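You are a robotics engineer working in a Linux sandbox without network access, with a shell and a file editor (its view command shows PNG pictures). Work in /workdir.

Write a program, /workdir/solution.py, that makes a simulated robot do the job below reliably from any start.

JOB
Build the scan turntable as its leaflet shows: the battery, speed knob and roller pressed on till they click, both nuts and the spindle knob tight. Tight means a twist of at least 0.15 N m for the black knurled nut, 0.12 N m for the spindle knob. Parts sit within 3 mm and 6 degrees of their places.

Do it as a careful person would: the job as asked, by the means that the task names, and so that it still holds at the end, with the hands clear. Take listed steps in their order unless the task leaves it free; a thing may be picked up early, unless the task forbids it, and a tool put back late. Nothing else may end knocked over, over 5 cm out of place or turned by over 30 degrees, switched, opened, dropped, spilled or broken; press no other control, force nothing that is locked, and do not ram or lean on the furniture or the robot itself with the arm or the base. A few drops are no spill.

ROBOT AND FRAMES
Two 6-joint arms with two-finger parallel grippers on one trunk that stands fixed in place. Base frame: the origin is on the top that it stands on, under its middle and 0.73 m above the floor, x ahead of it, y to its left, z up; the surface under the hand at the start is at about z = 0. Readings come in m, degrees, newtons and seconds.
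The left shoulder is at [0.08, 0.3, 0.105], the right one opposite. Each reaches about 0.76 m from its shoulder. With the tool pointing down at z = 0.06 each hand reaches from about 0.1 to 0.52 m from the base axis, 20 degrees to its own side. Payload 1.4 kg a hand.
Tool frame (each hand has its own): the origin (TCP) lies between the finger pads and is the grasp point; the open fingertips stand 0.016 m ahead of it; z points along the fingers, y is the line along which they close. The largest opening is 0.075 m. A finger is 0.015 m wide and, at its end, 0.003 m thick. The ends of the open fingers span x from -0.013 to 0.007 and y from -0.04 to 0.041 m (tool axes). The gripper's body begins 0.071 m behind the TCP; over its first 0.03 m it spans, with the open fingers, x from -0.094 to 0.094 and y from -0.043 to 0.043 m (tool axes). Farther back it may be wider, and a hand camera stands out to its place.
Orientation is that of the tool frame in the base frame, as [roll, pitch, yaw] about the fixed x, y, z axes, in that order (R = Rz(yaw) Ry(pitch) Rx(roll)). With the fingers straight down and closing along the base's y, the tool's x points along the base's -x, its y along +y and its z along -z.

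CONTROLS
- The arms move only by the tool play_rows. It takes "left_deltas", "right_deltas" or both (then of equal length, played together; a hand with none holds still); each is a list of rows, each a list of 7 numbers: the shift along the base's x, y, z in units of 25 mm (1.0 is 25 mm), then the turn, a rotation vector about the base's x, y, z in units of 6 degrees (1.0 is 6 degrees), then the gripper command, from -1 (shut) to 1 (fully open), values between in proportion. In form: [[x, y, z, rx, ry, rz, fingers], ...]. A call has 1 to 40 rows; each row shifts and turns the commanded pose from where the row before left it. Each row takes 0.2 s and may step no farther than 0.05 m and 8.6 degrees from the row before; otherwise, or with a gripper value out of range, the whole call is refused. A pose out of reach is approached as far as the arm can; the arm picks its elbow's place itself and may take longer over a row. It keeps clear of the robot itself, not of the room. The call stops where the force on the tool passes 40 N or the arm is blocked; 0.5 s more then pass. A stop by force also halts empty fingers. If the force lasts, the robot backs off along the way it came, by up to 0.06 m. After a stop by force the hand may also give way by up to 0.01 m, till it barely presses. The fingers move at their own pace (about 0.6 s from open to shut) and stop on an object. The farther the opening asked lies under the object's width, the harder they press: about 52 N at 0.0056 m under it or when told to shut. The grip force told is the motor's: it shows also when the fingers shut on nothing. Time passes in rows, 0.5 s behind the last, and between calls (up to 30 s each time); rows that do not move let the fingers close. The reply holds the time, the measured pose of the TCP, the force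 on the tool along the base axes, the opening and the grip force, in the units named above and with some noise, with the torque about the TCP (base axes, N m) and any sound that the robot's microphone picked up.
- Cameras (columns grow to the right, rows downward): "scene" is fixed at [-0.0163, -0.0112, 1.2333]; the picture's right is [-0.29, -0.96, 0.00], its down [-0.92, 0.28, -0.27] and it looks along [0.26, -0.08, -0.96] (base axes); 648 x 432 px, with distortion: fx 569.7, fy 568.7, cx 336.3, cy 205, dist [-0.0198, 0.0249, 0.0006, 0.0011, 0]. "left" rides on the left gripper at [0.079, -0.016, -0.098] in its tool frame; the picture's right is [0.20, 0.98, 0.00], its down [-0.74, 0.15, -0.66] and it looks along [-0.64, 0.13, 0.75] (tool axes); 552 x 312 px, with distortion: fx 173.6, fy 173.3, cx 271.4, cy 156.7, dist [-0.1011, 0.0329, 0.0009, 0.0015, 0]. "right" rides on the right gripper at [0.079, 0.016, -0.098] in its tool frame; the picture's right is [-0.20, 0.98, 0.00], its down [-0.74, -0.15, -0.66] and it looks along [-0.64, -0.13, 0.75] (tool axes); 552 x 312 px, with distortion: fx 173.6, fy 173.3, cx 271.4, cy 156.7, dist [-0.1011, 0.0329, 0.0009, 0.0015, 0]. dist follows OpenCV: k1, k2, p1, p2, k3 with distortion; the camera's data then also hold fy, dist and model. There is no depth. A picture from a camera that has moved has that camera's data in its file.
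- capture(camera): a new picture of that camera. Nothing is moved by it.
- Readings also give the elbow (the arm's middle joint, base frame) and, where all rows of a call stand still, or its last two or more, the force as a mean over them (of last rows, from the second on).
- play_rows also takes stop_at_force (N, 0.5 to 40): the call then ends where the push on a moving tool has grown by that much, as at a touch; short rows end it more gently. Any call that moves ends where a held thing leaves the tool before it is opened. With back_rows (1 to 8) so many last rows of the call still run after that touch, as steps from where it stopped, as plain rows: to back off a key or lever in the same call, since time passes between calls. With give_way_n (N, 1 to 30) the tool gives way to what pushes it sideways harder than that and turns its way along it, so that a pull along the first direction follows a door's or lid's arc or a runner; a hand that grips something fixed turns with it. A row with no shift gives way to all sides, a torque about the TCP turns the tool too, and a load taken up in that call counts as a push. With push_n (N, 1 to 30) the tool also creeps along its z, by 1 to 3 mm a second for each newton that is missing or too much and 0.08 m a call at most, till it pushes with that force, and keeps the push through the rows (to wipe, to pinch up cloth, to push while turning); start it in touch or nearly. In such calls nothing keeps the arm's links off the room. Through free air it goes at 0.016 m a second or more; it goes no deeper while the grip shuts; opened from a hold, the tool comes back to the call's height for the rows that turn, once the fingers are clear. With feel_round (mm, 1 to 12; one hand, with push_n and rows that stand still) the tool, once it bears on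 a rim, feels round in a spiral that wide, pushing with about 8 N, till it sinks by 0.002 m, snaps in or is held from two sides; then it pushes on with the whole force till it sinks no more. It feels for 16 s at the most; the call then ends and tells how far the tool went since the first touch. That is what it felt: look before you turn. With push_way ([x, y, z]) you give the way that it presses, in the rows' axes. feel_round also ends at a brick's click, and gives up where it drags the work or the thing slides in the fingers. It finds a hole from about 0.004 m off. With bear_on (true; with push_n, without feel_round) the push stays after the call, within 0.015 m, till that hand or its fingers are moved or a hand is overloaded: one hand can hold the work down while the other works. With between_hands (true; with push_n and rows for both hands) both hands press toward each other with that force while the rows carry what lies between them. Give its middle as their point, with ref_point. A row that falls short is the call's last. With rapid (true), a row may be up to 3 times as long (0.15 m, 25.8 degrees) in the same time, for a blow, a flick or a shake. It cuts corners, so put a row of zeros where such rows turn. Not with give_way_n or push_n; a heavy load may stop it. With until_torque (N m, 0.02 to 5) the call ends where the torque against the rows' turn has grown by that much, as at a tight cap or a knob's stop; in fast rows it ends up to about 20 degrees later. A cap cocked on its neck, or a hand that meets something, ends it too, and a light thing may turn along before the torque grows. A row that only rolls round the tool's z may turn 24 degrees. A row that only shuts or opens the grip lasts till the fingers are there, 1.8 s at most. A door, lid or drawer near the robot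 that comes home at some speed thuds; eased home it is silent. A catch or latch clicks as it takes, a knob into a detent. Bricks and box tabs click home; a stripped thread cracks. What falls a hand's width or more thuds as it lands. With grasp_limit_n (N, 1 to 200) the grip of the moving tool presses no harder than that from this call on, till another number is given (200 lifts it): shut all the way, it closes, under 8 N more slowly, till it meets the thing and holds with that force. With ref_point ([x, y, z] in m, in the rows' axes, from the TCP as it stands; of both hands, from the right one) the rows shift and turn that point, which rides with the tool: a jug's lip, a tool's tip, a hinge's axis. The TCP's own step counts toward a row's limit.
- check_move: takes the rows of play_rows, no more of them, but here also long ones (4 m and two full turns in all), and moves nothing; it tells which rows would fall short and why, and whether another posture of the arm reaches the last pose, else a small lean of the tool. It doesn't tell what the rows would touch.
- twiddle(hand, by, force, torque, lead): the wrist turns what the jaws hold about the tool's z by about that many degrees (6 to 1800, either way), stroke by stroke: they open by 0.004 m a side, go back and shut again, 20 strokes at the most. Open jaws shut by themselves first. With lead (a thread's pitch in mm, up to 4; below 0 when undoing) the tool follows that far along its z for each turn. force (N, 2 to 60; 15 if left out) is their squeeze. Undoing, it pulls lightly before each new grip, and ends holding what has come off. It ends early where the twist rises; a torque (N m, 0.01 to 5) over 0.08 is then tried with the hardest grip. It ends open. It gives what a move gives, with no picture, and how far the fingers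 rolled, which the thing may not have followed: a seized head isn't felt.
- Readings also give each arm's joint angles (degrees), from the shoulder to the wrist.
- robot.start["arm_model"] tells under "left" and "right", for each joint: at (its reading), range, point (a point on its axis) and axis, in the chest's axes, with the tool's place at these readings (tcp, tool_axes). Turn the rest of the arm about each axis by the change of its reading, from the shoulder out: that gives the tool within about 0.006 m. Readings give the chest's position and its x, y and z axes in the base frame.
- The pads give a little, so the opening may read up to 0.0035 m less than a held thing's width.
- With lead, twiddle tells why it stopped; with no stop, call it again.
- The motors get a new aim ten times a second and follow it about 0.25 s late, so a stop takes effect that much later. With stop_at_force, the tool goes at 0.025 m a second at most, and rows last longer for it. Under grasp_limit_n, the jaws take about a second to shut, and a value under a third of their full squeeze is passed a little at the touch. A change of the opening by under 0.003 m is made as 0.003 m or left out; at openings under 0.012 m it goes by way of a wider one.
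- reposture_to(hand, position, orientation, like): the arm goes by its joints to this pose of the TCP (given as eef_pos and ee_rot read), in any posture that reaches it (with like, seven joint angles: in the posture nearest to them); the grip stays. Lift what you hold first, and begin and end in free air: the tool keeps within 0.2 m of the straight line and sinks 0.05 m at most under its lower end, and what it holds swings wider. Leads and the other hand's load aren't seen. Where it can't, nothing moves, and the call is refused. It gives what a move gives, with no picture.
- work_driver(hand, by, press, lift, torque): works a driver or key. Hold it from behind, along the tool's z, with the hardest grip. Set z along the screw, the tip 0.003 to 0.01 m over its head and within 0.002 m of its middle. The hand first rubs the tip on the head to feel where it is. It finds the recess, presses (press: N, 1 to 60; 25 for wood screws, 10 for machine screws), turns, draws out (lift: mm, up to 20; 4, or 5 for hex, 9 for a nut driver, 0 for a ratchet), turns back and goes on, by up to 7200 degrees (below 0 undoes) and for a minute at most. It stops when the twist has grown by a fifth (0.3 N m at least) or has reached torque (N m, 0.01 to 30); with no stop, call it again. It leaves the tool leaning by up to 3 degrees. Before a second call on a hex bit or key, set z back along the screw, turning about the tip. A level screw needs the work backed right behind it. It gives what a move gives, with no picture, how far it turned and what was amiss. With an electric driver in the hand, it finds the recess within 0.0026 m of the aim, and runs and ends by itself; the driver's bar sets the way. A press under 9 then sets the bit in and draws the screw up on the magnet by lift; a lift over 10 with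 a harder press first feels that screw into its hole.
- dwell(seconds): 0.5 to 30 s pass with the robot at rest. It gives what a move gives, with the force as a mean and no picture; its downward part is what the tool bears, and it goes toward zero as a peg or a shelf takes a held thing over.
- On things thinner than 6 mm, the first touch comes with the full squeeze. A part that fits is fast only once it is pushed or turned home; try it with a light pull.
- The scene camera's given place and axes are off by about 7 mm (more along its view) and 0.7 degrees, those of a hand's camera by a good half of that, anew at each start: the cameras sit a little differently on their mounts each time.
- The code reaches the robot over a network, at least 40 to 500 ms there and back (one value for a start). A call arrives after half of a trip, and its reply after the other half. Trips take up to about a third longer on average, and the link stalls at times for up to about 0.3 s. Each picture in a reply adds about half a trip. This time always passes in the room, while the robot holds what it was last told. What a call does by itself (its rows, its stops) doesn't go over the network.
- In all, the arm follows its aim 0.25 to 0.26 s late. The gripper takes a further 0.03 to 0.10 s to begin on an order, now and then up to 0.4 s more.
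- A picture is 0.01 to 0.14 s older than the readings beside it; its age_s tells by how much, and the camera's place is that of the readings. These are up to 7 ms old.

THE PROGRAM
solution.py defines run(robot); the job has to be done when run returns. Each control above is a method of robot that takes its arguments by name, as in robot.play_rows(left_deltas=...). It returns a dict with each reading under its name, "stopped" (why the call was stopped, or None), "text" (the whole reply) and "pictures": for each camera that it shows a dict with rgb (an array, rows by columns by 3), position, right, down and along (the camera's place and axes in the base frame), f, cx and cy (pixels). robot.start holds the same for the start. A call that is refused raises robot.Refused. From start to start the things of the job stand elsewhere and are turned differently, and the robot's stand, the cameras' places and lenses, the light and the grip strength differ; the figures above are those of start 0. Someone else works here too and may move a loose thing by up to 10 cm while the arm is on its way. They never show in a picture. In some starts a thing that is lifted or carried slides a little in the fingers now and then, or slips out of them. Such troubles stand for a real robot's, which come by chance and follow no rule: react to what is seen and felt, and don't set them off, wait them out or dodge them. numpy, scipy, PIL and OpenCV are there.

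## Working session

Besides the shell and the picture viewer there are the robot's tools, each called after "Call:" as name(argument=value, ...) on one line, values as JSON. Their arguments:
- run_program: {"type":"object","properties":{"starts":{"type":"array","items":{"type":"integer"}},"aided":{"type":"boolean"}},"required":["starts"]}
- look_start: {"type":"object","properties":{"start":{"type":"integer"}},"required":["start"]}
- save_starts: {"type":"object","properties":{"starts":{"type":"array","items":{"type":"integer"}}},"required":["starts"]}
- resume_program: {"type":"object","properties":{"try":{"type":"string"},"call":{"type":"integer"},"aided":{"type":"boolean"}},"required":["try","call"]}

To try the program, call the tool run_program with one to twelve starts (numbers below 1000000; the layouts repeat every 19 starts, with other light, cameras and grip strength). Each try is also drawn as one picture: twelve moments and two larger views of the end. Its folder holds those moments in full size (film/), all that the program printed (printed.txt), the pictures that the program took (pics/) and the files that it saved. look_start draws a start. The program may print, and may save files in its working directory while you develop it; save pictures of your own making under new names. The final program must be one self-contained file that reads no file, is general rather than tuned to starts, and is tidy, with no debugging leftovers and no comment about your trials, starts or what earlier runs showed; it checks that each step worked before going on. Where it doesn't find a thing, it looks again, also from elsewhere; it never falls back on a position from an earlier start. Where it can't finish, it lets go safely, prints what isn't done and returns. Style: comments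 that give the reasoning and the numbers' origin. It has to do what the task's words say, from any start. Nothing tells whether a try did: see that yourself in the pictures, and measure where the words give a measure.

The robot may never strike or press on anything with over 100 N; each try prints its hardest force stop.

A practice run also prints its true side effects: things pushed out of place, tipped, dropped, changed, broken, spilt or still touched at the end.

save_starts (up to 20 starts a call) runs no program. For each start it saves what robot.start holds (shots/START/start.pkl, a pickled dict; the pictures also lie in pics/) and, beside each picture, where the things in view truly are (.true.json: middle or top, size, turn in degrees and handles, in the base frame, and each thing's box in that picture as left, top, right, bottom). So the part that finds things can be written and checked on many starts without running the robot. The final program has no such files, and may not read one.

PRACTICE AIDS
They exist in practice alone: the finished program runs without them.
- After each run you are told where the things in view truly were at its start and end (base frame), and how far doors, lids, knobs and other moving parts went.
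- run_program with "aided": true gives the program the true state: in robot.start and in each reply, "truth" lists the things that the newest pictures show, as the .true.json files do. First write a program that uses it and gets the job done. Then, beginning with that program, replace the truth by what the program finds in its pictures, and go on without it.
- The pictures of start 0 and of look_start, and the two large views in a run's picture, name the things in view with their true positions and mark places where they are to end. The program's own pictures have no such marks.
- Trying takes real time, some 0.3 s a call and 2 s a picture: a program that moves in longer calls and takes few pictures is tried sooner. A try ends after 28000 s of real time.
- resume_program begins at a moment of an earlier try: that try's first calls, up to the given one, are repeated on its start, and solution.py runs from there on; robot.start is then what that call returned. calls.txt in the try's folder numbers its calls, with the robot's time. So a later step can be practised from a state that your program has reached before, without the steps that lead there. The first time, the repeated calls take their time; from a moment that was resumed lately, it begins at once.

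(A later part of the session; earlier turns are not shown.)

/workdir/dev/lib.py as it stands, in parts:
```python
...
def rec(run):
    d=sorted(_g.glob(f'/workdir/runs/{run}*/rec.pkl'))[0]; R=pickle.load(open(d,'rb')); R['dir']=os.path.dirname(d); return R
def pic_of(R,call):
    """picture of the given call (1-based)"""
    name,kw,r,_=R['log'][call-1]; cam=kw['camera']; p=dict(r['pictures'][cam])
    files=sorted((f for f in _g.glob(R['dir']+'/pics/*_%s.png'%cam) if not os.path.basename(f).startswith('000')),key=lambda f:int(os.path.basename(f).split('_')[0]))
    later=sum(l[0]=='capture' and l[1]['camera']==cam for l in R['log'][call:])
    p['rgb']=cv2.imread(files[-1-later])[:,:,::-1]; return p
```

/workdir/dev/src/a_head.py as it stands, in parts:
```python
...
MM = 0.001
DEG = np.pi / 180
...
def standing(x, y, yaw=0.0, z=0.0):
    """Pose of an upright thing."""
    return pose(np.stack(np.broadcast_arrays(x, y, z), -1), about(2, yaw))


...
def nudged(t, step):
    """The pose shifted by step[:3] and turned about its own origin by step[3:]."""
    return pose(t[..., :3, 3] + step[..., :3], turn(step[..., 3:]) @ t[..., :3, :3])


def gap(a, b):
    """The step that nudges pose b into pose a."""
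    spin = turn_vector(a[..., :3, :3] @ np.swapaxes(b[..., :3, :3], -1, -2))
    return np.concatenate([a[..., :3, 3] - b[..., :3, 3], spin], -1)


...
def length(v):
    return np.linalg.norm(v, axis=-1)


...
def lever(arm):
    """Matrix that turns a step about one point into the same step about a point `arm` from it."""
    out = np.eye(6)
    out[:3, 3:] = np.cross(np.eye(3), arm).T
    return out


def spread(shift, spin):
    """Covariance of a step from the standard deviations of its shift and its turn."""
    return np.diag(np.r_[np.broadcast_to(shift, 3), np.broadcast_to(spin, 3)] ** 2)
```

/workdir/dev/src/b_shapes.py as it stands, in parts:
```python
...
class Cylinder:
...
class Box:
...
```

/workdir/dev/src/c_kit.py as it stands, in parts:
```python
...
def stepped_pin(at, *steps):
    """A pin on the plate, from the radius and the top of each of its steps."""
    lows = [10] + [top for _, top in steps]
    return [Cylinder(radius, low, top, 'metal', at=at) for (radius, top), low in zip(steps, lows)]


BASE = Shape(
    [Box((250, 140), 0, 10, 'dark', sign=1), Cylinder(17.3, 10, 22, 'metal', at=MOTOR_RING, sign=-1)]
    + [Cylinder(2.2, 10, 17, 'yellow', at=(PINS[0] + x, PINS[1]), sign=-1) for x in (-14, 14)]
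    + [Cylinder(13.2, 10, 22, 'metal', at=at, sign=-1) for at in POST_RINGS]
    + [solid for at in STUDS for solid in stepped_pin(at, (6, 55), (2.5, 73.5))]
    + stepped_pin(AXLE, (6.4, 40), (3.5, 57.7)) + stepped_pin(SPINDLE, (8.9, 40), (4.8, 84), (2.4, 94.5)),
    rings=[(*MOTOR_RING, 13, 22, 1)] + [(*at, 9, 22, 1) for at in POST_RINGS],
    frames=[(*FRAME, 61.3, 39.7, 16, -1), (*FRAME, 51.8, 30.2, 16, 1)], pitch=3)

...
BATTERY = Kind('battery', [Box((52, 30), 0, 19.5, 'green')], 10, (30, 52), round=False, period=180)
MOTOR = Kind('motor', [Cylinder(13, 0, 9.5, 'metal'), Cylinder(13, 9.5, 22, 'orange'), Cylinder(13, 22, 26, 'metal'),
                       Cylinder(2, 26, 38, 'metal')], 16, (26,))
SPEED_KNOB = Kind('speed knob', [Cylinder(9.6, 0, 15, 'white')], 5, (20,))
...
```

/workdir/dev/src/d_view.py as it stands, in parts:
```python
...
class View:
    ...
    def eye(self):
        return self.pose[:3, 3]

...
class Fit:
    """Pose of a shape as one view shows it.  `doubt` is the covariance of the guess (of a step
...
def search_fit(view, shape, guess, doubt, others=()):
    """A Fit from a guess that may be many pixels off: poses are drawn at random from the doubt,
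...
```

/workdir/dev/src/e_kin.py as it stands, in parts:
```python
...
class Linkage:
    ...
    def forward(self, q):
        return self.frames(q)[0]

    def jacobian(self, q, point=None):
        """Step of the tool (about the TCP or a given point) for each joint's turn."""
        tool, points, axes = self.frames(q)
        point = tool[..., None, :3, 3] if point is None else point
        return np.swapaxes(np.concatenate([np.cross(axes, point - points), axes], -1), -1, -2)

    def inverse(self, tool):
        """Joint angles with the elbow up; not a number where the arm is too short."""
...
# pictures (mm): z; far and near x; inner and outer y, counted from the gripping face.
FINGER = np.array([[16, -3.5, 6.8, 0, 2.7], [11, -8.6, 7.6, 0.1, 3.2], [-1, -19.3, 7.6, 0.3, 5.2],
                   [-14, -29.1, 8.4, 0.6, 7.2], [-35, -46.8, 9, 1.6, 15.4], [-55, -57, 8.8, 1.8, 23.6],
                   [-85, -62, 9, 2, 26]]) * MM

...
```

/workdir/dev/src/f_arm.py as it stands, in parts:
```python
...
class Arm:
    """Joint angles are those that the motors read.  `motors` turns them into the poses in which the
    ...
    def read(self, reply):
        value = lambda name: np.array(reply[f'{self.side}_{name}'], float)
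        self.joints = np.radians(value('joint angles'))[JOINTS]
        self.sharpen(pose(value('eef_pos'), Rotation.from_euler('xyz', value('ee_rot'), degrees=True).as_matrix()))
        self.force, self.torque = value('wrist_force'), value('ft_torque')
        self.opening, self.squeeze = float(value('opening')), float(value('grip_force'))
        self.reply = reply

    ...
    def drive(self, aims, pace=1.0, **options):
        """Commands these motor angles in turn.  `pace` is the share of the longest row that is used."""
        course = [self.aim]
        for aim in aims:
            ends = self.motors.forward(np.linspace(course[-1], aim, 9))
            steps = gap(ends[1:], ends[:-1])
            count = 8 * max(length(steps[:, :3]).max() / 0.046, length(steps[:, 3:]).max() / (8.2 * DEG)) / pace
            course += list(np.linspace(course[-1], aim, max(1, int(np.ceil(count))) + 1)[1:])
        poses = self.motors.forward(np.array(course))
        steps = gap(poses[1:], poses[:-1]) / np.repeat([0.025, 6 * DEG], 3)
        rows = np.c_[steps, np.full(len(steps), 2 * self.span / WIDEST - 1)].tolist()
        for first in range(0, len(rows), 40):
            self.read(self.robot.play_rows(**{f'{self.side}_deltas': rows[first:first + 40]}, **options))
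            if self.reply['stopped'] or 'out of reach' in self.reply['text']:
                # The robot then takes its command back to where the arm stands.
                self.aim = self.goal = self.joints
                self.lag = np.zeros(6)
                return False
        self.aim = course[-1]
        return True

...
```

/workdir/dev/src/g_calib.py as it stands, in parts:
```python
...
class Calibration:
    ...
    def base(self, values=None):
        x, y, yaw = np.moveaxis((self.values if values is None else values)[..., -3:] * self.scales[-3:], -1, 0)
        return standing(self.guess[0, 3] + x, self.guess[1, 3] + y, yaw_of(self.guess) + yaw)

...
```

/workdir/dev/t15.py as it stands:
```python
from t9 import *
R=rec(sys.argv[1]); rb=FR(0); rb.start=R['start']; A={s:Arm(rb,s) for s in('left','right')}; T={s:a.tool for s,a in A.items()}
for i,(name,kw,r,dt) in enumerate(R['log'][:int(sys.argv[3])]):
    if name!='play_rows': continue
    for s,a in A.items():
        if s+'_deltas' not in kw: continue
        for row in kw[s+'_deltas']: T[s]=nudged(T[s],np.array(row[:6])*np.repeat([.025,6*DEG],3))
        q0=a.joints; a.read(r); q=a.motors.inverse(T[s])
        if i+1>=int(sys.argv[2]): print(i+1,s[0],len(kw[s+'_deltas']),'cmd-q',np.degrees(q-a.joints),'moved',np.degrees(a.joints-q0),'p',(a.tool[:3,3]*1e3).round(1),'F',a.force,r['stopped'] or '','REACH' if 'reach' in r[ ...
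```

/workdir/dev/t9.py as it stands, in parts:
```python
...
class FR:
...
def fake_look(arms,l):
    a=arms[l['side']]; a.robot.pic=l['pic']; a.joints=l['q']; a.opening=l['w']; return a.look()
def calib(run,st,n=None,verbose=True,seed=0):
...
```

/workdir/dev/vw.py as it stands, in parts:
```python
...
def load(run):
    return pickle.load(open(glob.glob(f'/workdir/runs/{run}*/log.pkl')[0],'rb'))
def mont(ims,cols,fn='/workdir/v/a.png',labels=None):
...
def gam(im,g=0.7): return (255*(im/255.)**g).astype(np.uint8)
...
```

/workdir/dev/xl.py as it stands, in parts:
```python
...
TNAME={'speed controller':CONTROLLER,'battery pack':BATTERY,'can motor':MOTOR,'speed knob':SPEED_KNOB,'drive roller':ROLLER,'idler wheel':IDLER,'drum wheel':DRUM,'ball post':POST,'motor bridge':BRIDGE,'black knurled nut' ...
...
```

Call:
run_program(starts=[17], aided=true)

```text
start 17: the program ran to its end; ended at 199 s after 93 calls; force stops 0; side effects: none; picture: runs/012_start17/film.png
truly, at the start (base frame, m): turntable base middle [0.411, -0.149, 0.048], turned -90.0 degrees; speed controller middle [0.308, 0.113, 0.016], turned 73.0 degrees; can motor middle [0.489, 0.072, 0.02], turned 13.0 degrees; idler wheel middle [0.239, 0.048, 0.006], turned 179.0 degrees; drum wheel middle [0.284, -0.14, 0.011], turned -24.0 degrees; ball post middle [0.514, -0.06, 0.026], turned 32.0 degrees; ball post middle [0.228, -0.448, 0.026], turned -156.0 degrees; ball post middle [0.254, -0.265, 0.026], turned -17.0 degrees; motor bridge middle [0.404, 0.17, 0.005], turned -50.0 degrees; scan platter middle [0.445, -0.401, 0.011], turned -93.0 degrees; marker peg middle [0.256, -0.21, 0.022], turned 82.0 degrees; marker peg middle [0.178, -0.167, 0.022], turned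 -138.0 degrees; battery pack middle [0.537, 0.204, 0.01], turned -38.0 degrees; speed knob middle [0.139, -0.24, 0.008], turned -20.0 degrees; drive roller middle [0.196, -0.265, 0.007], turned -54.0 degrees; black knurled nut middle [0.368, 0.015, 0.008], turned -48.0 degrees
truly, at the end (base frame, m): turntable base middle [0.411, -0.149, 0.048], turned -90.0 degrees; speed controller middle [0.378, -0.06, 0.03], turned 90.0 degrees; can motor middle [0.489, 0.072, 0.02], turned 13.0 degrees; idler wheel middle [0.239, 0.048, 0.006], turned 179.0 degrees; drum wheel middle [0.284, -0.14, 0.011], turned -24.0 degrees; ball post middle [0.514, -0.06, 0.026], turned 32.0 degrees; ball post middle [0.228, -0.448, 0.026], turned -156.0 degrees; ball post middle [0.254, -0.265, 0.026], turned -17.0 degrees; motor bridge middle [0.404, 0.17, 0.005], turned -50.0 degrees; scan platter middle [0.445, -0.401, 0.011], turned -93.0 degrees; marker peg middle [0.256, -0.21, 0.022], turned 82.0 degrees; marker peg middle [0.182, -0.355, 0.022], turned 99.0 degrees; marker peg middle [0.178, -0.167, 0.022], turned -138.0 degrees; battery pack middle [0.437, -0.062, 0.03], turned -123.0 degrees; speed knob middle [0.139, -0.24, 0.008], turned -20.0 degrees; drive roller middle [0.196, -0.265, 0.007], turned -54.0 degrees
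-90.0
[61 137] battery left cost 1.5 0 0 24
[70 149]  hover 0.93 [ 1.1 -1.9 -3.3] settle 4 low 0.90 grip 29.2 tip [-1.4 -1.3  9.1]
[78 159]  held 0.92 [ 1.2  0.4 -0.3] [-0.3  0.6 -0.2] base 0.84 [-0.4 -0.4 -0.1] settle False 5
[83 164]  held 0.94 [ 1.4 -0.1 -0.5] [-0.1  0.7  0.3] base 0.78 [0.4 0.2 0.1] settle True 4
[83 164]  at [ 0.8  0.3 20.6]
[84 182]  feel [-0.1 -0.9 10.8] 18s F[-5.  3.  8.] the left tool went since the first touch: [-0.0003, 0.0002, 0.0]
[85 182]  seen [ 1.1  0.6 12.8] lean 2.4 slid [-0.1  0.2  0.1] [ 0.3  0.2 -0.6]
[87 185]  open moved [ 0.1 -0.9 -7.2] lift miss [  0.3  -1.  -21. ]
[90 191]  TRUE battery pack [-87.  26.] [0.014, 0.046] -33.0 14 base [0.411, -0.149, 0.048] -90.0
[90 191] motor right cost 2.5 30 135 24
  r = _umath_linalg.det(a, signature=signature)
 1094, in pick
    arm.follow(line_or_less(arm,raised(part.pose@G,0.001)),0.3); n=len(REC.log); ok=arm.settle(part.pose@G,TIP,1.3*MM); n=len(REC.log)-n
                                                                                    ~~~~~~~~~~^^^^^^^^^^^^^^^^^^^^^^^^
  File "solution.py", line 846, in settle
    if not self.follow(goal):
           ~~~~~~~~~~~^^^^^^
  File "solution.py", line 752, in follow
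    return self.drive(aims, pace, **options)
           ~~~~~~~~~~^^^^^^^^^^^^^^^^^^^^^^^
  File "solution.py", line 729, in drive
    steps = gap(ends[1:], ends[:-1])
  File "solution.py", line 76, in gap
    spin = turn_vector(a[..., :3, :3] @ np.swapaxes(b[..., :3, :3], -1, -2))
  File "solution.py", line 30, in turn_vector
    flat = Rotation.from_matrix(matrix.reshape(-1, 3, 3)).as_rotvec()
           ~~~~~~~~~~~~~~~~~~~~^^^^^^^^^^^^^^^^^^^^^^^^^^
  File "scipy/spatial/transform/_rotation.pyx", line 1159, in scipy.spatial.transform._rotation.Rotation.from_matrix
    u, s, vh = gufunc(a, signature=signature)
               ~~~~~~^^^^^^^^^^^^^^^^^^^^^^^^
    raise LinAlgError("SVD did not converge")
numpy.linalg.LinAlgError: SVD did not converge

wall 113 calls 93 sim 199
```

```bash
cd /workdir/dev; head -12 ../runs/012_start17/printed.txt; cat > t21.py <<'EOF'
from lib import *
R=rec(sys.argv[1]); ims=[]
for c in map(int,sys.argv[2:]):
    p=pic_of(R,c); ims.append(gam(p['rgb'])[::-1,::-1])
mont(ims,2,labels=sys.argv[2:])
EOF
python - <<'EOF'
from lib import *
R=rec('012'); print([(i+1,l[1]['camera']) for i,l in enumerate(R['log']) if l[0]=='capture' and i>45])
EOF
python t21.py 012 55 58 85 88
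```

```text
[37 101] base [ 411.28 -150.1 ] -90.30948275367419 [0.411, -0.149, 0.048] -90.0
ck 37
[37 101] speed controller right cost 0.9 0 180 12
[44 113]  hover 0.93 [1.4 2.1 0.8] settle 2 low 0.90 grip 35.4 tip [1.6 0.2 4.7]
[52 121]  held 0.79 [ 0.7 -0.  -0.6] [-0.6 -0.3  1.1] base 0.69 [1.4 0.6 1.3] settle False 5
[54 123]  held 0.77 [ 0.9  0.1 -0.6] [-0.4 -0.4  0.8] base 0.69 [0.4 1.5 1.2] settle True 1
[54 123]  at [ 0.   0.8 22.3]
[55 129]  feel [ 1.6  2.4 12.1] 6s F[2. 2. 1.] the right tool went since the first touch: [0.0015, -0.001, -0.008] stopped in row 2 (right hand): it sank and bears again, or is held from two sides; the commanded pose is now the measured one
[56 129]  seen [-0.1 -0.  12.3] lean 1.1 slid [-0.2  0.1  0. ] [-0.3 -0.7 -0.3]
[58 132]  open moved [ 1.7 -1.2 -1.2] lift miss [ 0.5 -0.7 -5.4]
[61 137]  TRUE speed controller [-89. -33.] [0.014, 0.045] 180.0 0 base [0.411, -0.149, 0.048] -90.0
[61 137] battery left cost 1.5 0 0 24
[(47, 'right'), (53, 'right'), (56, 'right'), (59, 'right'), (61, 'scene'), (63, 'left'), (69, 'left'), (73, 'left'), (79, 'left'), (85, 'left'), (88, 'left'), (90, 'scene'), (92, 'right')]Traceback (most recent call last):
  File "/workdir/dev/t21.py", line 4, in <module>
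    p=pic_of(R,c); ims.append(gam(p['rgb'])[::-1,::-1])
  File "/workdir/dev/lib.py", line 19, in pic_of
    name,kw,r,_=R['log'][call-1]; cam=kw['camera']; p=dict(r['pictures'][cam])
                                      ~~^^^^^^^^^^
KeyError: 'camera'
```

```bash
cd /workdir/dev; python t21.py 012 56 59 85 88; python - <<'EOF'
from lib import *
R=rec('012'); print(R['log'][83][2]['text'][-500:]); print(R['log'][54][2]['stopped'])
EOF
```

```text
]
right_wrist_force: [0.2, -1.5, 1.2]
right_mean force: [0.31, -0.68, 0.75]
right_ft_torque: [-0.02, -0.01, 0.03]
right_opening: 0.0473
right_grip_force: 0.1
right_joint angles: [-70.2, -10.8, 0.0, 74.3, 80.3, 90.4, -0.3]
right_elbow: [0.0499, -0.2721, 0.364]
left joints allow a turn about the tool's z of: [70.0, -170.0]
the left tool went since the first touch: [-0.0003, 0.0002, 0.0]
chest position: [0.0001, -0.0001, 0.1052]
chest axes: [[1.0, 0.0, 0.0001], [0.0, 1.0, 0.0], [-0.0001, 0.0, 1.0]]
stopped in row 2 (right hand): it sank and bears again, or is held from two sides; the commanded pose is now the measured one
```

View /workdir/v/a.png

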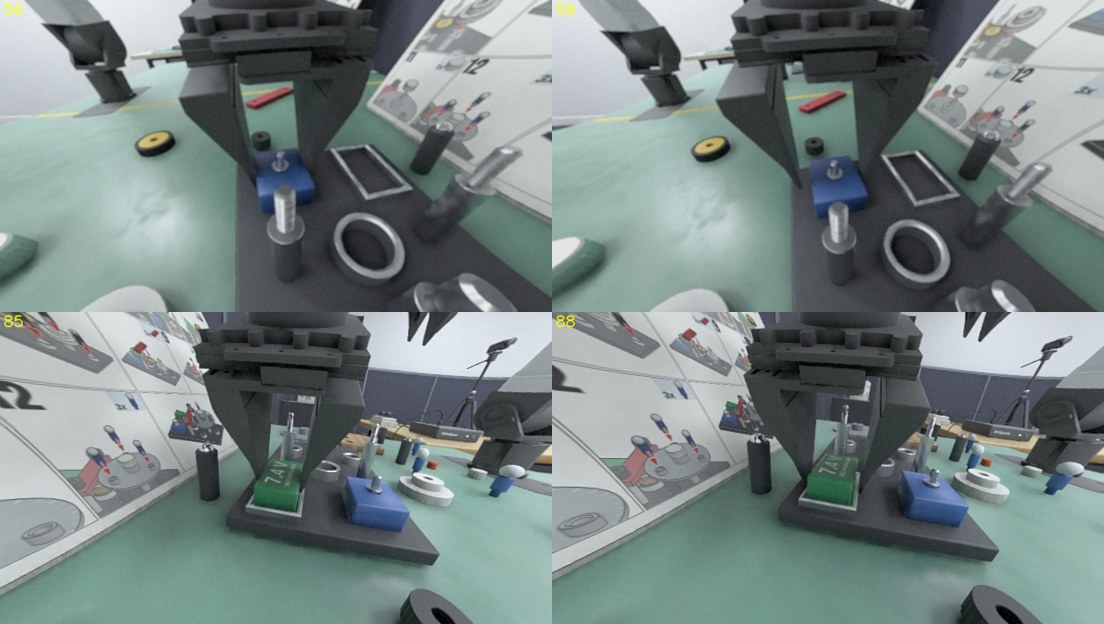

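```bash
cd /workdir/dev; cat x1.py; ls ../runs; cat ../runs/009*/printed.txt | cut -c1-220 | tail -22; python - <<'EOF'
import json
for t in json.load(open('/workdir/shots/17/pics/000_scene.true.json'))['things']: print(t['name'],t['size'],t['foot_top_z'],end=' | ')
EOF
```

```text
def run(robot):
    arms,cal,truth=aided_start(robot,('right',))
    a=arms['right']; terrain=Terrain(fixed_pieces()+truth_pieces(truth)+Thing(BASE,cal.base()).pieces)
    rng=np.random.default_rng(0); a.span=0
    for tilt,r0,dy in((0,0.25,0),(12,0.4,0),(30,0.45,0),(12,0.3,80),(20,0.35,-60)):
        best=None
        for it in range(300):
            az=rng.uniform(-60,50); r=r0+rng.uniform(-.04,.04); p=np.array([0.06+r*np.cos(az*DEG),-0.3+r*np.sin(az*DEG),0])
            T=tool_at(p,az+dy,tilt); tip=np.array([0.006 if tilt>0 else 0.002,0,0.016]); T=shifted(T,-T[:3,:3]@tip)
            q=a.link.inverse(raised(T,0.012))
            if not a.reaches(q) or p[1]<-0.6 or p[0]>0.5: continue
            c=a.clearances(terrain,a.link.inverse(raised(T,0.03)),0).min()+terrain.distance(p+[0,0,0.03])
            if best is None or c>best[0]: best=(c,T,q)
        c,T,q=best; go(a,terrain,q); v=a.look()
        for z in list(np.arange(10,-8,-1.0))+[-10,-13,-16,-20,-25,-20,-10,0,10]:
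            a.follow(a.link.inverse(raised(T,z*MM))); note('touch',tilt=tilt,dy=dy,z=z,aim=a.aim,goal=a.goal,q=a.joints,tip=carry(a.tool,tip[None])[0],F=a.force,T=a.torque,J=a.motors.jacobian(a.joints),text=a.reply['text'])
            if a.reply['stopped']: say(a.reply['stopped']); break
            if z==-4: a.look()
        a.follow(a.link.inverse(raised(T,0.03)))
002_start4
003_start0
004_start4
005_start17
005_start4
006_start17
007_start17
008_start17
008_start4
009_start17
009_start4
010_start17
011_start3
012_start17
[19 46] right 7 True [-0.69  0.69 -0.59] [-0.3  -0.02  0.31]
[20 51] right off [-0.3   0.11  0.36  5.26 -0.71  3.57] sh [  2.75   2.24 -22.11] [-0.44 -0.29] ext [ 0.36  0.11 -3.24] mnt [-4.71 -1.31  2.  ] [-0.18 -0.37 -0.31]
[20 51] base [ 393.82 -162.99] -90.1709872606637 [0.411, -0.149, 0.048] -90.0
wall 82 calls 175 sim 201
[19 28] right 7 True [-0.34 -0.08 -0.01] [-0.05  0.07  0.02]
[20 32] right off [-0.35  0.24  0.44 -3.21 -2.76 -0.45] sh [ 0.   -2.05 -0.98] [-0.31 -0.39] ext [-1.39  0.55 -1.63] mnt [ 1.23 -5.68 -1.27] [-0.35 -0.52  0.35]
[20 32] base [406.98 -32.2 ] -89.4769763925257 [0.407, -0.045, 0.048] -90.0
wall 68 calls 175 sim 160
turntable base [0.25, 0.14, 0.097] [0.0, 0.097] | speed controller [0.046, 0.036, 0.031] [0.0, 0.031] | can motor [0.026, 0.026, 0.039] [0.0, 0.039] | idler wheel [0.044, 0.044, 0.012] [0.0, 0.012] | drum wheel [0.056, 0.056, 0.022] [0.0, 0.022] | ball post [0.018, 0.018, 0.052] [0.0, 0.052] | ball post [0.018, 0.018, 0.052] [0.0, 0.052] | ball post [0.018, 0.018, 0.052] [0.0, 0.052] | motor bridge [0.026, 0.11, 0.01] [0.0, 0.01] | scan platter [0.128, 0.128, 0.022] [0.0, 0.022] | marker peg [0.016, 0.016, 0.044] [0.0, 0.045] | marker peg [0.016, 0.016, 0.044] [0.0, 0.045] | battery pack [0.052, 0.03, 0.02] [0.0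, 0.02] | speed knob [0.02, 0.02, 0.015] [0.0, 0.015] | drive roller [0.016, 0.016, 0.013] [0.0, 0.013] | black knurled nut [0.022, 0.022, 0.016] [0.0, 0.016] | 
```

```bash
cd /workdir/dev; cat > t22.py <<'EOF'
from t9 import *
exec(open('xl.py').read().split('# kind')[0])
def multi(views,shape,guess):
    P=guess
    for it in range(4):
        A=np.linalg.inv(spread([.01]*3,[1e-4,1e-4,.03])); g=np.zeros(6); n=0
        for v in views:
            D=spread([1.5*MM]*3,[1e-4,1e-4,.01]); f=search_fit(v,shape,P,D*2) if it==0 else Fit(v,shape,P,D)
            if f.match>0.65 and f.count>40:
                W=np.linalg.inv(np.linalg.inv(f.info+np.eye(6))+spread(.3*MM,1e-3)); A=A+W; g+=W@gap(f.pose,P); n+=1
        P=nudged(P,np.linalg.solve(A,g))
    return P,n
for run,st in ('005_start17',17),('005_start4',4):
    arms,cal=calib(run,st,None,False); L=[l for l in load(run) if l['cam']!='scene']; V=[]
    for l in L:
        v=fake_look(arms,l); Lv=lever(cal.base()[:3,3]-v.eye); f=Fit(v,BASE,cal.base(),Lv@spread(1*MM,.3*DEG)@Lv.T)
        if f.match>0.7: v.pose=cal.base()@inverse(f.pose)@v.pose; V.append(v)
    T={(t['name'],tuple(t['centre'])):t for l in L for t in l['truth']}; b=[t for t in T.values() if t['name']=='turntable base'][0]; off=cal.base()@inverse(standing(*b['centre'][:2],np.radians(b['yaw'])))
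    for t in T.values():
        if t['name'] in TNAME and length(np.array(t['centre'])-b['centre'])<0.3:
            g=off@standing(*t['centre'][:2],np.radians(t['yaw'])); P,n=multi(V,TNAME[t['name']],g)
            if n>3: print(t['name'],n,gap(P,g)[:3]*1e3)
EOF
time python t22.py 2>&1 | grep -v ' off '
```

```text
[ 411.19 -149.41] -90.26372911794819 [0.411, -0.149, 0.048] -90.0
speed controller 16 [-1.09  0.82 -1.87]
can motor 33 [-0.4   1.29 -0.16]
idler wheel 13 [-0.95 -0.09 -2.11]
drum wheel 35 [ 0.24  0.06 -2.55]
ball post 39 [ 0.66  0.5  -1.92]
ball post 26 [ 0.91 -1.19 -3.08]
scan platter 39 [ 1.34 -0.6  -3.2 ]
marker peg 29 [ 0.07 -0.78 -2.25]
marker peg 16 [-0.17 -1.36 -1.78]
speed knob 15 [-0.07 -1.2  -3.11]
drive roller 15 [-0.19 -0.88 -2.83]
black knurled nut 29 [-0.29  0.1  -3.16]
[407.08 -44.68] -89.69644486286603 [0.407, -0.045, 0.048] -90.0
can motor 26 [-0.8   0.35  0.58]
drum wheel 39 [ 0.19  0.73 -2.63]
motor bridge 17 [-1.61  0.33 -2.14]
marker peg 28 [-0.37 -0.1  -2.09]
marker peg 26 [-0.27  0.92 -2.06]
speed knob 32 [-0.28  1.43 -3.89]
black knurled nut 35 [ 0.46 -0.51 -3.08]
black knurled nut 27 [ 0.34 -0.01 -3.29]
spindle knob 30 [-0.11 -0.29 -4.43]
real	1m56.314s
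user	1m44.061s
sys	0m9.239s
```

```bash
cd /workdir/dev; python - <<'EOF'
s=open('src/c_kit.py').read()
s=s.replace("lows = [10] +","lows = [12] +").replace("Box((250, 140), 0, 10, 'dark', sign=1), Cylinder(17.3, 10, 22,","Box((250, 140), 2, 12, 'dark', sign=1), Cylinder(17.3, 12, 24,")
s=s.replace("Cylinder(2.2, 10, 17,","Cylinder(2.2, 12, 19,").replace("Cylinder(13.2, 10, 22,","Cylinder(13.2, 12, 24,").replace("(6, 55), (2.5, 73.5)","(6, 57), (2.5, 75.5)")
s=s.replace("(6.4, 40), (3.5, 57.7)","(6.4, 42), (3.5, 59.7)").replace("(8.9, 40), (4.8, 84), (2.4, 94.5)","(8.9, 42), (4.8, 86), (2.4, 96.5)").replace("13, 22, 1)] + [(*at, 9, 22, 1)","13, 24, 1)] + [(*at, 9, 24, 1)").replace("39.7, 16, -1","39.7, 18, -1").replace("30.2, 16, 1","30.2, 18, 1")
s=s.replace("Cylinder(13, 0, 9.5, 'metal'), Cylinder(13, 9.5, 22, 'orange'), Cylinder(13, 22, 26, 'metal')","Cylinder(13, 0, 11.5, 'metal'), Cylinder(13, 11.5, 24, 'orange'), Cylinder(13, 24, 28, 'metal')").replace("Cylinder(2, 26, 38, 'metal')","Cylinder(2, 28, 39, 'metal')")
open('src/c_kit.py','w').write(s)
s=open('src/e_kin.py').read()
s=s.replace("""[[16, -3.5, 6.8, 0, 2.7], [11, -8.6, 7.6, 0.1, 3.2], [-1, -19.3, 7.6, 0.3, 5.2],
                   [-14, -29.1, 8.4, 0.6, 7.2], [-35, -46.8, 9, 1.6, 15.4], [-55, -57, 8.8, 1.8, 23.6],
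                   [-85,""","""[[14, -3.5, 6.8, 0, 2.7], [9, -8.6, 7.6, 0.1, 3.2], [-3, -19.3, 7.6, 0.3, 5.2],
                   [-16, -29.1, 8.4, 0.6, 7.2], [-37, -46.8, 9, 1.6, 15.4], [-57, -57, 8.8, 1.8, 23.6],
                   [-87,""")
open('src/e_kin.py','w').write(s)
EOF
cat > t23.py <<'EOF'
from t9 import *
X=[]
for run,st in ('009_start17',17),('009_start4',4),('010',17),('011',3):
    R=rec(run); rb=FR(0); rb.start=R['start']; A={s:Arm(rb,s) for s in('left','right')}; T={s:a.tool for s,a in A.items()}; D=[]
    for i,(name,kw,r,dt) in enumerate(R['log']):
        if name!='play_rows': continue
        for s,a in A.items():
            if s+'_deltas' not in kw: continue
            for row in kw[s+'_deltas']: T[s]=nudged(T[s],np.array(row[:6])*np.repeat([.025,6*DEG],3))
            a.read(r)
            if r['stopped'] or 'out of reach' in r['text']: T[s]=a.motors.forward(a.joints); continue
            D.append(np.r_[a.motors.inverse(T[s])-a.joints,a.motors.jacobian(a.joints).T@np.r_[a.force,a.torque]])
    D=np.array(D); D=D[np.isfinite(D).all(1)]; out=[]
    for j in range(6):
        M=np.c_[D[:,j],np.ones(len(D))]; c=np.linalg.lstsq(M,-D[:,6+j],rcond=None)[0]; res=(M@c+D[:,6+j])
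        out.append('K%.1f c%.2f res %.2fNm/%.2fdeg max %.1f'%(c[0],c[1],res.std(),np.degrees(res.std()/c[0]),np.degrees(np.abs(D[:,j]).max())))
    print(run,len(D)); print('  '+'\n  '.join(out))
    if run=='010': print(np.c_[np.degrees(D[:,:6]),D[:,6:]][np.abs(D[:,1])>1.5*DEG])
EOF
python t23.py
```

```text
009_start17 156
  K-2.0 c0.05 res 0.20Nm/-5.62deg max 0.6
  K91.0 c0.13 res 0.86Nm/0.54deg max 3.6
  K69.7 c-0.36 res 0.56Nm/0.46deg max 3.5
  K0.2 c0.01 res 0.26Nm/84.72deg max 6.6
  K3.8 c-0.05 res 0.11Nm/1.65deg max 1.0
  K2.5 c0.01 res 0.04Nm/0.94deg max 0.6
009_start4 148
  K-1.5 c0.03 res 0.31Nm/-11.43deg max 0.8
  K23.3 c-0.15 res 0.33Nm/0.82deg max 2.8
  K14.3 c0.21 res 0.40Nm/1.59deg max 3.9
  K-7.1 c0.04 res 0.21Nm/-1.73deg max 2.2
  K-0.8 c-0.00 res 0.11Nm/-8.01deg max 1.5
  K2.0 c0.01 res 0.06Nm/1.58deg max 2.3
010 100
  K23.7 c0.09 res 0.33Nm/0.80deg max 0.7
  K13.3 c0.37 res 1.22Nm/5.25deg max 4.8
  K22.7 c0.54 res 0.96Nm/2.43deg max 8.4
  K-8.3 c0.14 res 0.67Nm/-4.64deg max 5.6
  K2.9 c-0.01 res 0.11Nm/2.10deg max 0.9
  K3.1 c0.02 res 0.08Nm/1.56deg max 0.8
[[-0.12 -1.52  0.5  -0.58 -0.54  0.53 -0.79 -0.54 -1.42 -1.46  0.2  -0.28]
 [-0.18  1.59  2.49 -3.33 -0.3  -0.16  0.22 -4.45 -3.58 -0.57  0.12 -0.06]
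 [ 0.04  1.52 -1.78  1.69  0.33 -0.58 -0.45  0.36  0.89  0.95  0.1   0.14]
 [-0.04  1.66  1.39 -3.33  0.22 -0.41 -0.54 -4.3  -2.69 -0.6  -0.2  -0.04]
 [-0.02  1.99  1.78 -3.94  0.26 -0.34 -0.64 -3.65 -1.75  0.17 -0.14  0.04]
 [-0.16  4.76 -8.44  5.57  0.04 -0.51  0.14  0.7   0.72  0.55 -0.08  0.02]
 [ 0.32  1.65 -3.27  1.93 -0.19  0.53  0.31 -0.47 -1.   -1.2  -0.04 -0.01]
 [-0.06  1.66 -2.41  1.13  0.85 -0.23  0.57 -0.95 -1.06 -0.94 -0.18  0.07]
 [ 0.54  1.95 -2.98  1.36  0.57 -0.12 -0.16 -0.29 -0.7  -0.87 -0.   -0.  ]
 [ 0.52  2.49 -4.45  2.    0.54 -0.12 -0.27  0.32  0.57  0.64  0.07 -0.01]]
011 117
  K18.6 c-0.03 res 0.20Nm/0.61deg max 0.5
  K1.9 c-0.09 res 0.32Nm/9.44deg max 1.4
  K25.2 c-0.06 res 0.54Nm/1.23deg max 1.6
  K-15.6 c-0.06 res 0.41Nm/-1.50deg max 0.8
  K-3.8 c-0.01 res 0.09Nm/-1.33deg max 0.7
  K3.9 c-0.01 res 0.03Nm/0.49deg max 0.9
```

```bash
cd /workdir/dev; cat > t24.py <<'EOF'
from lib import *
for run in '009_start17','009_start4':
    N=[n for n in rec(run)['notes'] if n['tag']=='touch']
    for i in range(0,len(N),27):
        S=N[i:i+27]; free=S[2:8]; d0=np.mean([n['aim']-n['q'] for n in free],0); w0=np.mean([np.r_[n['F'],n['T']] for n in free],0)
        for n in S[22:23]:
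            w=np.r_[n['F'],n['T']]-w0; print(n['tilt'],n['dy'],n['z'],'dq',np.degrees(n['aim']-n['q']-d0),'w',w,'tau',-(n['J'].T@w)[1:5],'tauF',-(n['J'][:3].T@w[:3])[1:4],'tip',(n['tip']*1e3).round(1)[2])
EOF
python t24.py
```

```text
0 0 -25 dq [ 0.06  2.93  3.27 -6.03  0.    0.14] w [-1.22  0.42 25.67  0.04 -0.1  -0.02] tau [ 5.04  4.91 -0.79 -0.2 ] tauF [ 5.01  4.88 -0.82] tip -1.7
12 0 -25 dq [-0.1  -0.07  0.14  0.02 -0.04  0.07] w [ 0.98 -1.17 -0.55  0.01  0.02  0.01] tau [-0.07  0.35  0.33 -0.02] tauF [-0.05  0.37  0.35] tip -23.6
30 0 -25 dq [-0.04  2.59  1.92 -4.09 -0.07  0.03] w [-5.78  2.37 16.62  0.16  0.21  0.02] tau [ 5.93  3.17  0.09 -0.16] tauF [6.19 3.43 0.35] tip -2.4
12 80 -25 dq [-0.09  2.95  2.56 -4.89 -0.03 -0.38] w [-1.2   1.78 20.48  0.18  0.15  0.06] tau [ 5.65  4.34 -0.18 -0.16] tauF [5.88 4.57 0.06] tip -1.4
20 -60 -25 dq [-0.02  2.26  2.12 -3.85 -0.14  0.07] w [-1.2   1.08 16.22  0.12  0.09 -0.06] tau [ 5.81  3.84  0.14 -0.17] tauF [5.94 3.98 0.28] tip -2.2
0 0 -25 dq [-0.02 -0.17 -1.34  1.87 -0.04 -0.02] w [ 0.07 -0.37  1.08  0.01  0.07  0.01] tau [ 0.22  0.31  0.07 -0.11] tauF [0.29 0.38 0.14] tip 37.2
12 0 -25 dq [-0.12 -1.96  0.83  0.97 -0.07 -0.03] w [-0.25  0.27  0.17 -0.02  0.01 -0.  ] tau [ 0.05 -0.01 -0.02  0.  ] tauF [ 0.06 -0.   -0.01] tip 40.8
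30 0 -25 dq [ 0.1  -1.35  1.54 -0.2   0.02  0.01] w [ 0.57  0.68 -0.48  0.01  0.01 -0.01] tau [-0.24 -0.11 -0.07  0.16] tauF [-0.23 -0.1  -0.06] tip 44.4
12 80 -25 dq [-0.01 -0.1   1.15 -0.61  0.06 -0.  ] w [-0.92  0.15  1.22  0.01  0.06  0.04] tau [ 0.53  0.19  0.08 -0.14] tauF [0.58 0.24 0.13] tip 86.5
20 -60 -25 dq [-0.01  6.3  -6.83  2.03 -0.01 -0.23] w [ 0.55  0.48  1.1  -0.01 -0.02 -0.01] tau [ 0.53  0.33  0.07 -0.14] tauF [0.51 0.31 0.05] tip 115.9
```

```bash
cd /workdir/dev; python t15.py 010 104 118 | cut -c1-190; python t15.py 009_start17 74 88 | cut -c1-190; python - <<'EOF'
from lib import *
R=rec('009_start17')
print(R['log'][109][2]['text'][:900])
EOF
```

```text
104 l 1 cmd-q [ 0.02 -0.8   0.15 -0.88  0.21 -0.3 ] moved [ 0.   -0.21  0.39 -0.3  -0.03 -0.05] p [448.6 -55.5  46.6] F [ 3.5 -2.7  1.3]  
105 l 1 cmd-q [ 0.02 -0.54  0.01 -0.84  0.22 -0.35] moved [ 0.   -0.35  0.76 -0.57 -0.01  0.05] p [448.5 -55.5  46.2] F [ 2.5 -1.7  1.3]  
106 l 1 cmd-q [ 0.   -0.49  0.28 -1.19  0.24 -0.27] moved [ 0.03 -0.13  0.33 -0.17 -0.02 -0.08] p [448.1 -55.5  45.8] F [ 2.8 -2.9  1.6]  
107 l 2 cmd-q [ 0.05 -0.53  0.95 -1.84  0.26 -0.22] moved [-0.05 -0.06  0.2  -0.12 -0.01 -0.05] p [448.3 -55.1  45.4] F [ 3.6 -2.7  3.2]  
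108 l 1 cmd-q [ 0.05 -0.23  0.78 -1.82  0.26 -0.27] moved [ 0.01 -0.36  0.73 -0.53 -0.    0.06] p [448.1 -55.1  45.2] F [ 3.1 -1.7  0.3]  
109 l 2 cmd-q [ 0.02  0.03  1.02 -2.19  0.29 -0.25] moved [ 0.04 -0.35  0.83 -0.61 -0.02 -0.01] p [447.7 -55.3  44.5] F [ 3.2 -0.8  4. ]  
110 l 2 cmd-q [ 0.01  0.64  0.71 -2.14  0.26 -0.29] moved [ 0.01 -0.66  1.32 -1.01  0.03  0.04] p [447.6 -55.3  44.3] F [ 2.8 -1.4  4.5]  
111 l 2 cmd-q [-0.01  0.76  1.32 -2.79  0.18 -0.33] moved [ 0.02 -0.15  0.35 -0.29  0.07  0.05] p [447.6 -55.3  44. ] F [ 2.6 -1.3  5.9]  
112 l 2 cmd-q [ 0.01  1.28  1.15 -2.95  0.3  -0.29] moved [-0.01 -0.52  1.09 -0.76 -0.11 -0.03] p [447.1 -55.2  43.6] F [3.1 0.  8.1]  
113 l 2 cmd-q [-0.04  1.66  1.39 -3.33  0.22 -0.41] moved [ 0.05 -0.35  0.84 -0.73  0.08  0.13] p [447.  -55.5  42.9] F [1.4 0.2 8.4]  
114 l 2 cmd-q [-0.02  1.99  1.78 -3.94  0.26 -0.34] moved [-0.01 -0.27  0.62 -0.47 -0.04 -0.06] p [446.9 -55.4  42.4] F [-0.7  2.4  7.5]  
116 l 1 cmd-q [ 0.11 -0.39 -0.83 -0.19 -0.77 -0.51] moved [-0.06 -0.23 -1.04  1.18 -0.19 -0.29] p [446.6 -55.   49. ] F [-2.7  1.8 -1.8]  
117 l 1 cmd-q [ 0.13 -0.34 -0.85 -0.04 -0.65 -0.46] moved [-0.02 -0.05  0.01 -0.15 -0.12 -0.05] p [447.  -55.5  49.5] F [ 0.7 -0.4 -0.5]  
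118 l 2 cmd-q [ 0.12  0.99 -1.27  0.82 -0.6  -0.4 ] moved [-0.01  0.15 -2.38  1.66 -0.06 -0.07] p [448.4 -56.7  59.2] F [-2.2  2.6 -1.1]  
74 r 1 cmd-q [ 0.1   0.53  0.9  -0.97  0.02 -0.51] moved [ 0.07  0.21  0.22 -0.43  0.02  0.07] p [ 341.  -592.4   10.5] F [0.1 0.  1.9]  
75 r 1 cmd-q [ 0.2   0.42  0.81 -0.67  0.06 -0.41] moved [-0.1   0.34  0.47 -0.91 -0.03 -0.1 ] p [ 340.9 -593.3    6.5] F [ 1.4 -0.7  1.4]  
76 r 1 cmd-q [ 0.13  0.44  1.05 -1.02  0.03 -0.48] moved [ 0.07  0.31  0.25 -0.46  0.03  0.07] p [ 341.2 -592.9    3.5] F [0.1 0.6 1. ]  
77 r 1 cmd-q [ 0.15  0.6   0.8  -0.83  0.04 -0.47] moved [-0.01  0.26  0.84 -1.2  -0.01 -0.01] p [ 340.9 -592.7   -1.5] F [ 1.1 -1.2  0.5]  
78 r 1 cmd-q [ 0.12 -0.94 -0.26  0.28  0.07 -0.3 ] moved [ 0.03 -0.08 -0.43  1.   -0.03 -0.17] p [ 339.9 -591.5    0.5] F [-0.8  0.5 -1.9]  
79 r 1 cmd-q [ 0.13 -1.   -0.62  0.69  0.07 -0.29] moved [-0.01 -0.73 -0.9   1.62 -0.   -0.01] p [ 339.6 -591.3    8.7] F [ 1.4 -0.8 -0.6]  
80 r 1 cmd-q [ 0.13 -0.83 -0.91  0.91  0.05 -0.38] moved [-0.01 -0.88 -1.06  1.84  0.02  0.09] p [ 339.3 -591.1   18.6] F [ 0.8 -0.9 -2.3]  
81 r 1 cmd-q [ 0.02 -0.94 -0.89  1.    0.05 -0.39] moved [ 0.11 -0.53 -1.46  1.99  0.    0.01] p [ 340.2 -590.9   28. ] F [ 0.  -0.1 -0.5]  
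82 r 1 cmd-q [ 0.08 -0.66 -0.84  0.77  0.1  -0.24] moved [-0.06 -1.33 -3.21  4.44 -0.05 -0.16] p [ 339.8 -591.1   50. ] F [-0.9  1.4 -1.3]  
83 r 5 cmd-q [ 0.13  0.5   1.45 -1.35  0.49  0.14] moved [ 17.37  -9.91  19.55 -28.02   0.2    1.1 ] p [ 431.4 -503.3   45.8] F [-0.3 -0.3  0.4]  
85 r 1 cmd-q [ 0.15  0.46  1.21 -1.17  0.44  0.08] moved [-0.02  0.21  0.52 -0.63  0.05  0.06] p [ 430.7 -503.2   42.4] F [ 0.9 -0.5 -0.2]  
86 r 1 cmd-q [ 0.3   0.47  1.02 -1.09  0.56  0.12] moved [-0.14  0.08  0.32 -0.3  -0.12 -0.04] p [ 429.7 -503.5   40.5] F [0.5 0.1 0.7]  
87 r 1 cmd-q [ 0.13  0.59  1.12 -1.3   0.43  0.07] moved [ 0.16 -0.02  0.03 -0.01  0.14  0.05] p [ 430.  -502.7   40.5] F [ 0.6 -0.5  1. ]  
88 r 1 cmd-q [ 0.12  0.5   0.91 -1.1   0.42  0.06] moved [ 0.01  0.18  0.34 -0.42  0.01  0.01] p [ 429.6 -502.4   38. ] F [ 0.5 -1.1  1.2]  
time_s: 136.3
left_eef_pos: [0.1521, 0.0473, 0.3]
left_ee_rot: [179.7, 35.2, 109.2]
left_wrist_force: [0.9, 0.4, 0.8]
left_ft_torque: [-0.01, 0.03, -0.02]
left_opening: 0.0751
left_grip_force: 0.1
left_joint angles: [70.0, -11.0, 0.0, 76.1, 79.7, 89.8, -0.7]
left_elbow: [0.0501, 0.3291, 0.364]
right_eef_pos: [0.4295, -0.5032, 0.0301]
right_ee_rot: [-177.4, 35.6, 153.9]
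right_wrist_force: [-2.7, 2.7, 4.3]
right_ft_torque: [0.03, 0.03, 0.01]
right_opening: 0.0
right_grip_force: 40.0
right_joint angles: [-28.1, 15.3, 0.0, 114.0, 15.0, 91.4, -1.6]
right_elbow: [0.1391, -0.3418, 0.36]
right joints allow a turn about the tool's z of: [120.0, -120.0]
chest position: [0.0001, -0.0001, 0.1052]
chest axes: [[1.0, 0.0, 0.0001], [0.0, 1.0, -0.0001], [-0.0001, 0.0001, 1.0]]
```

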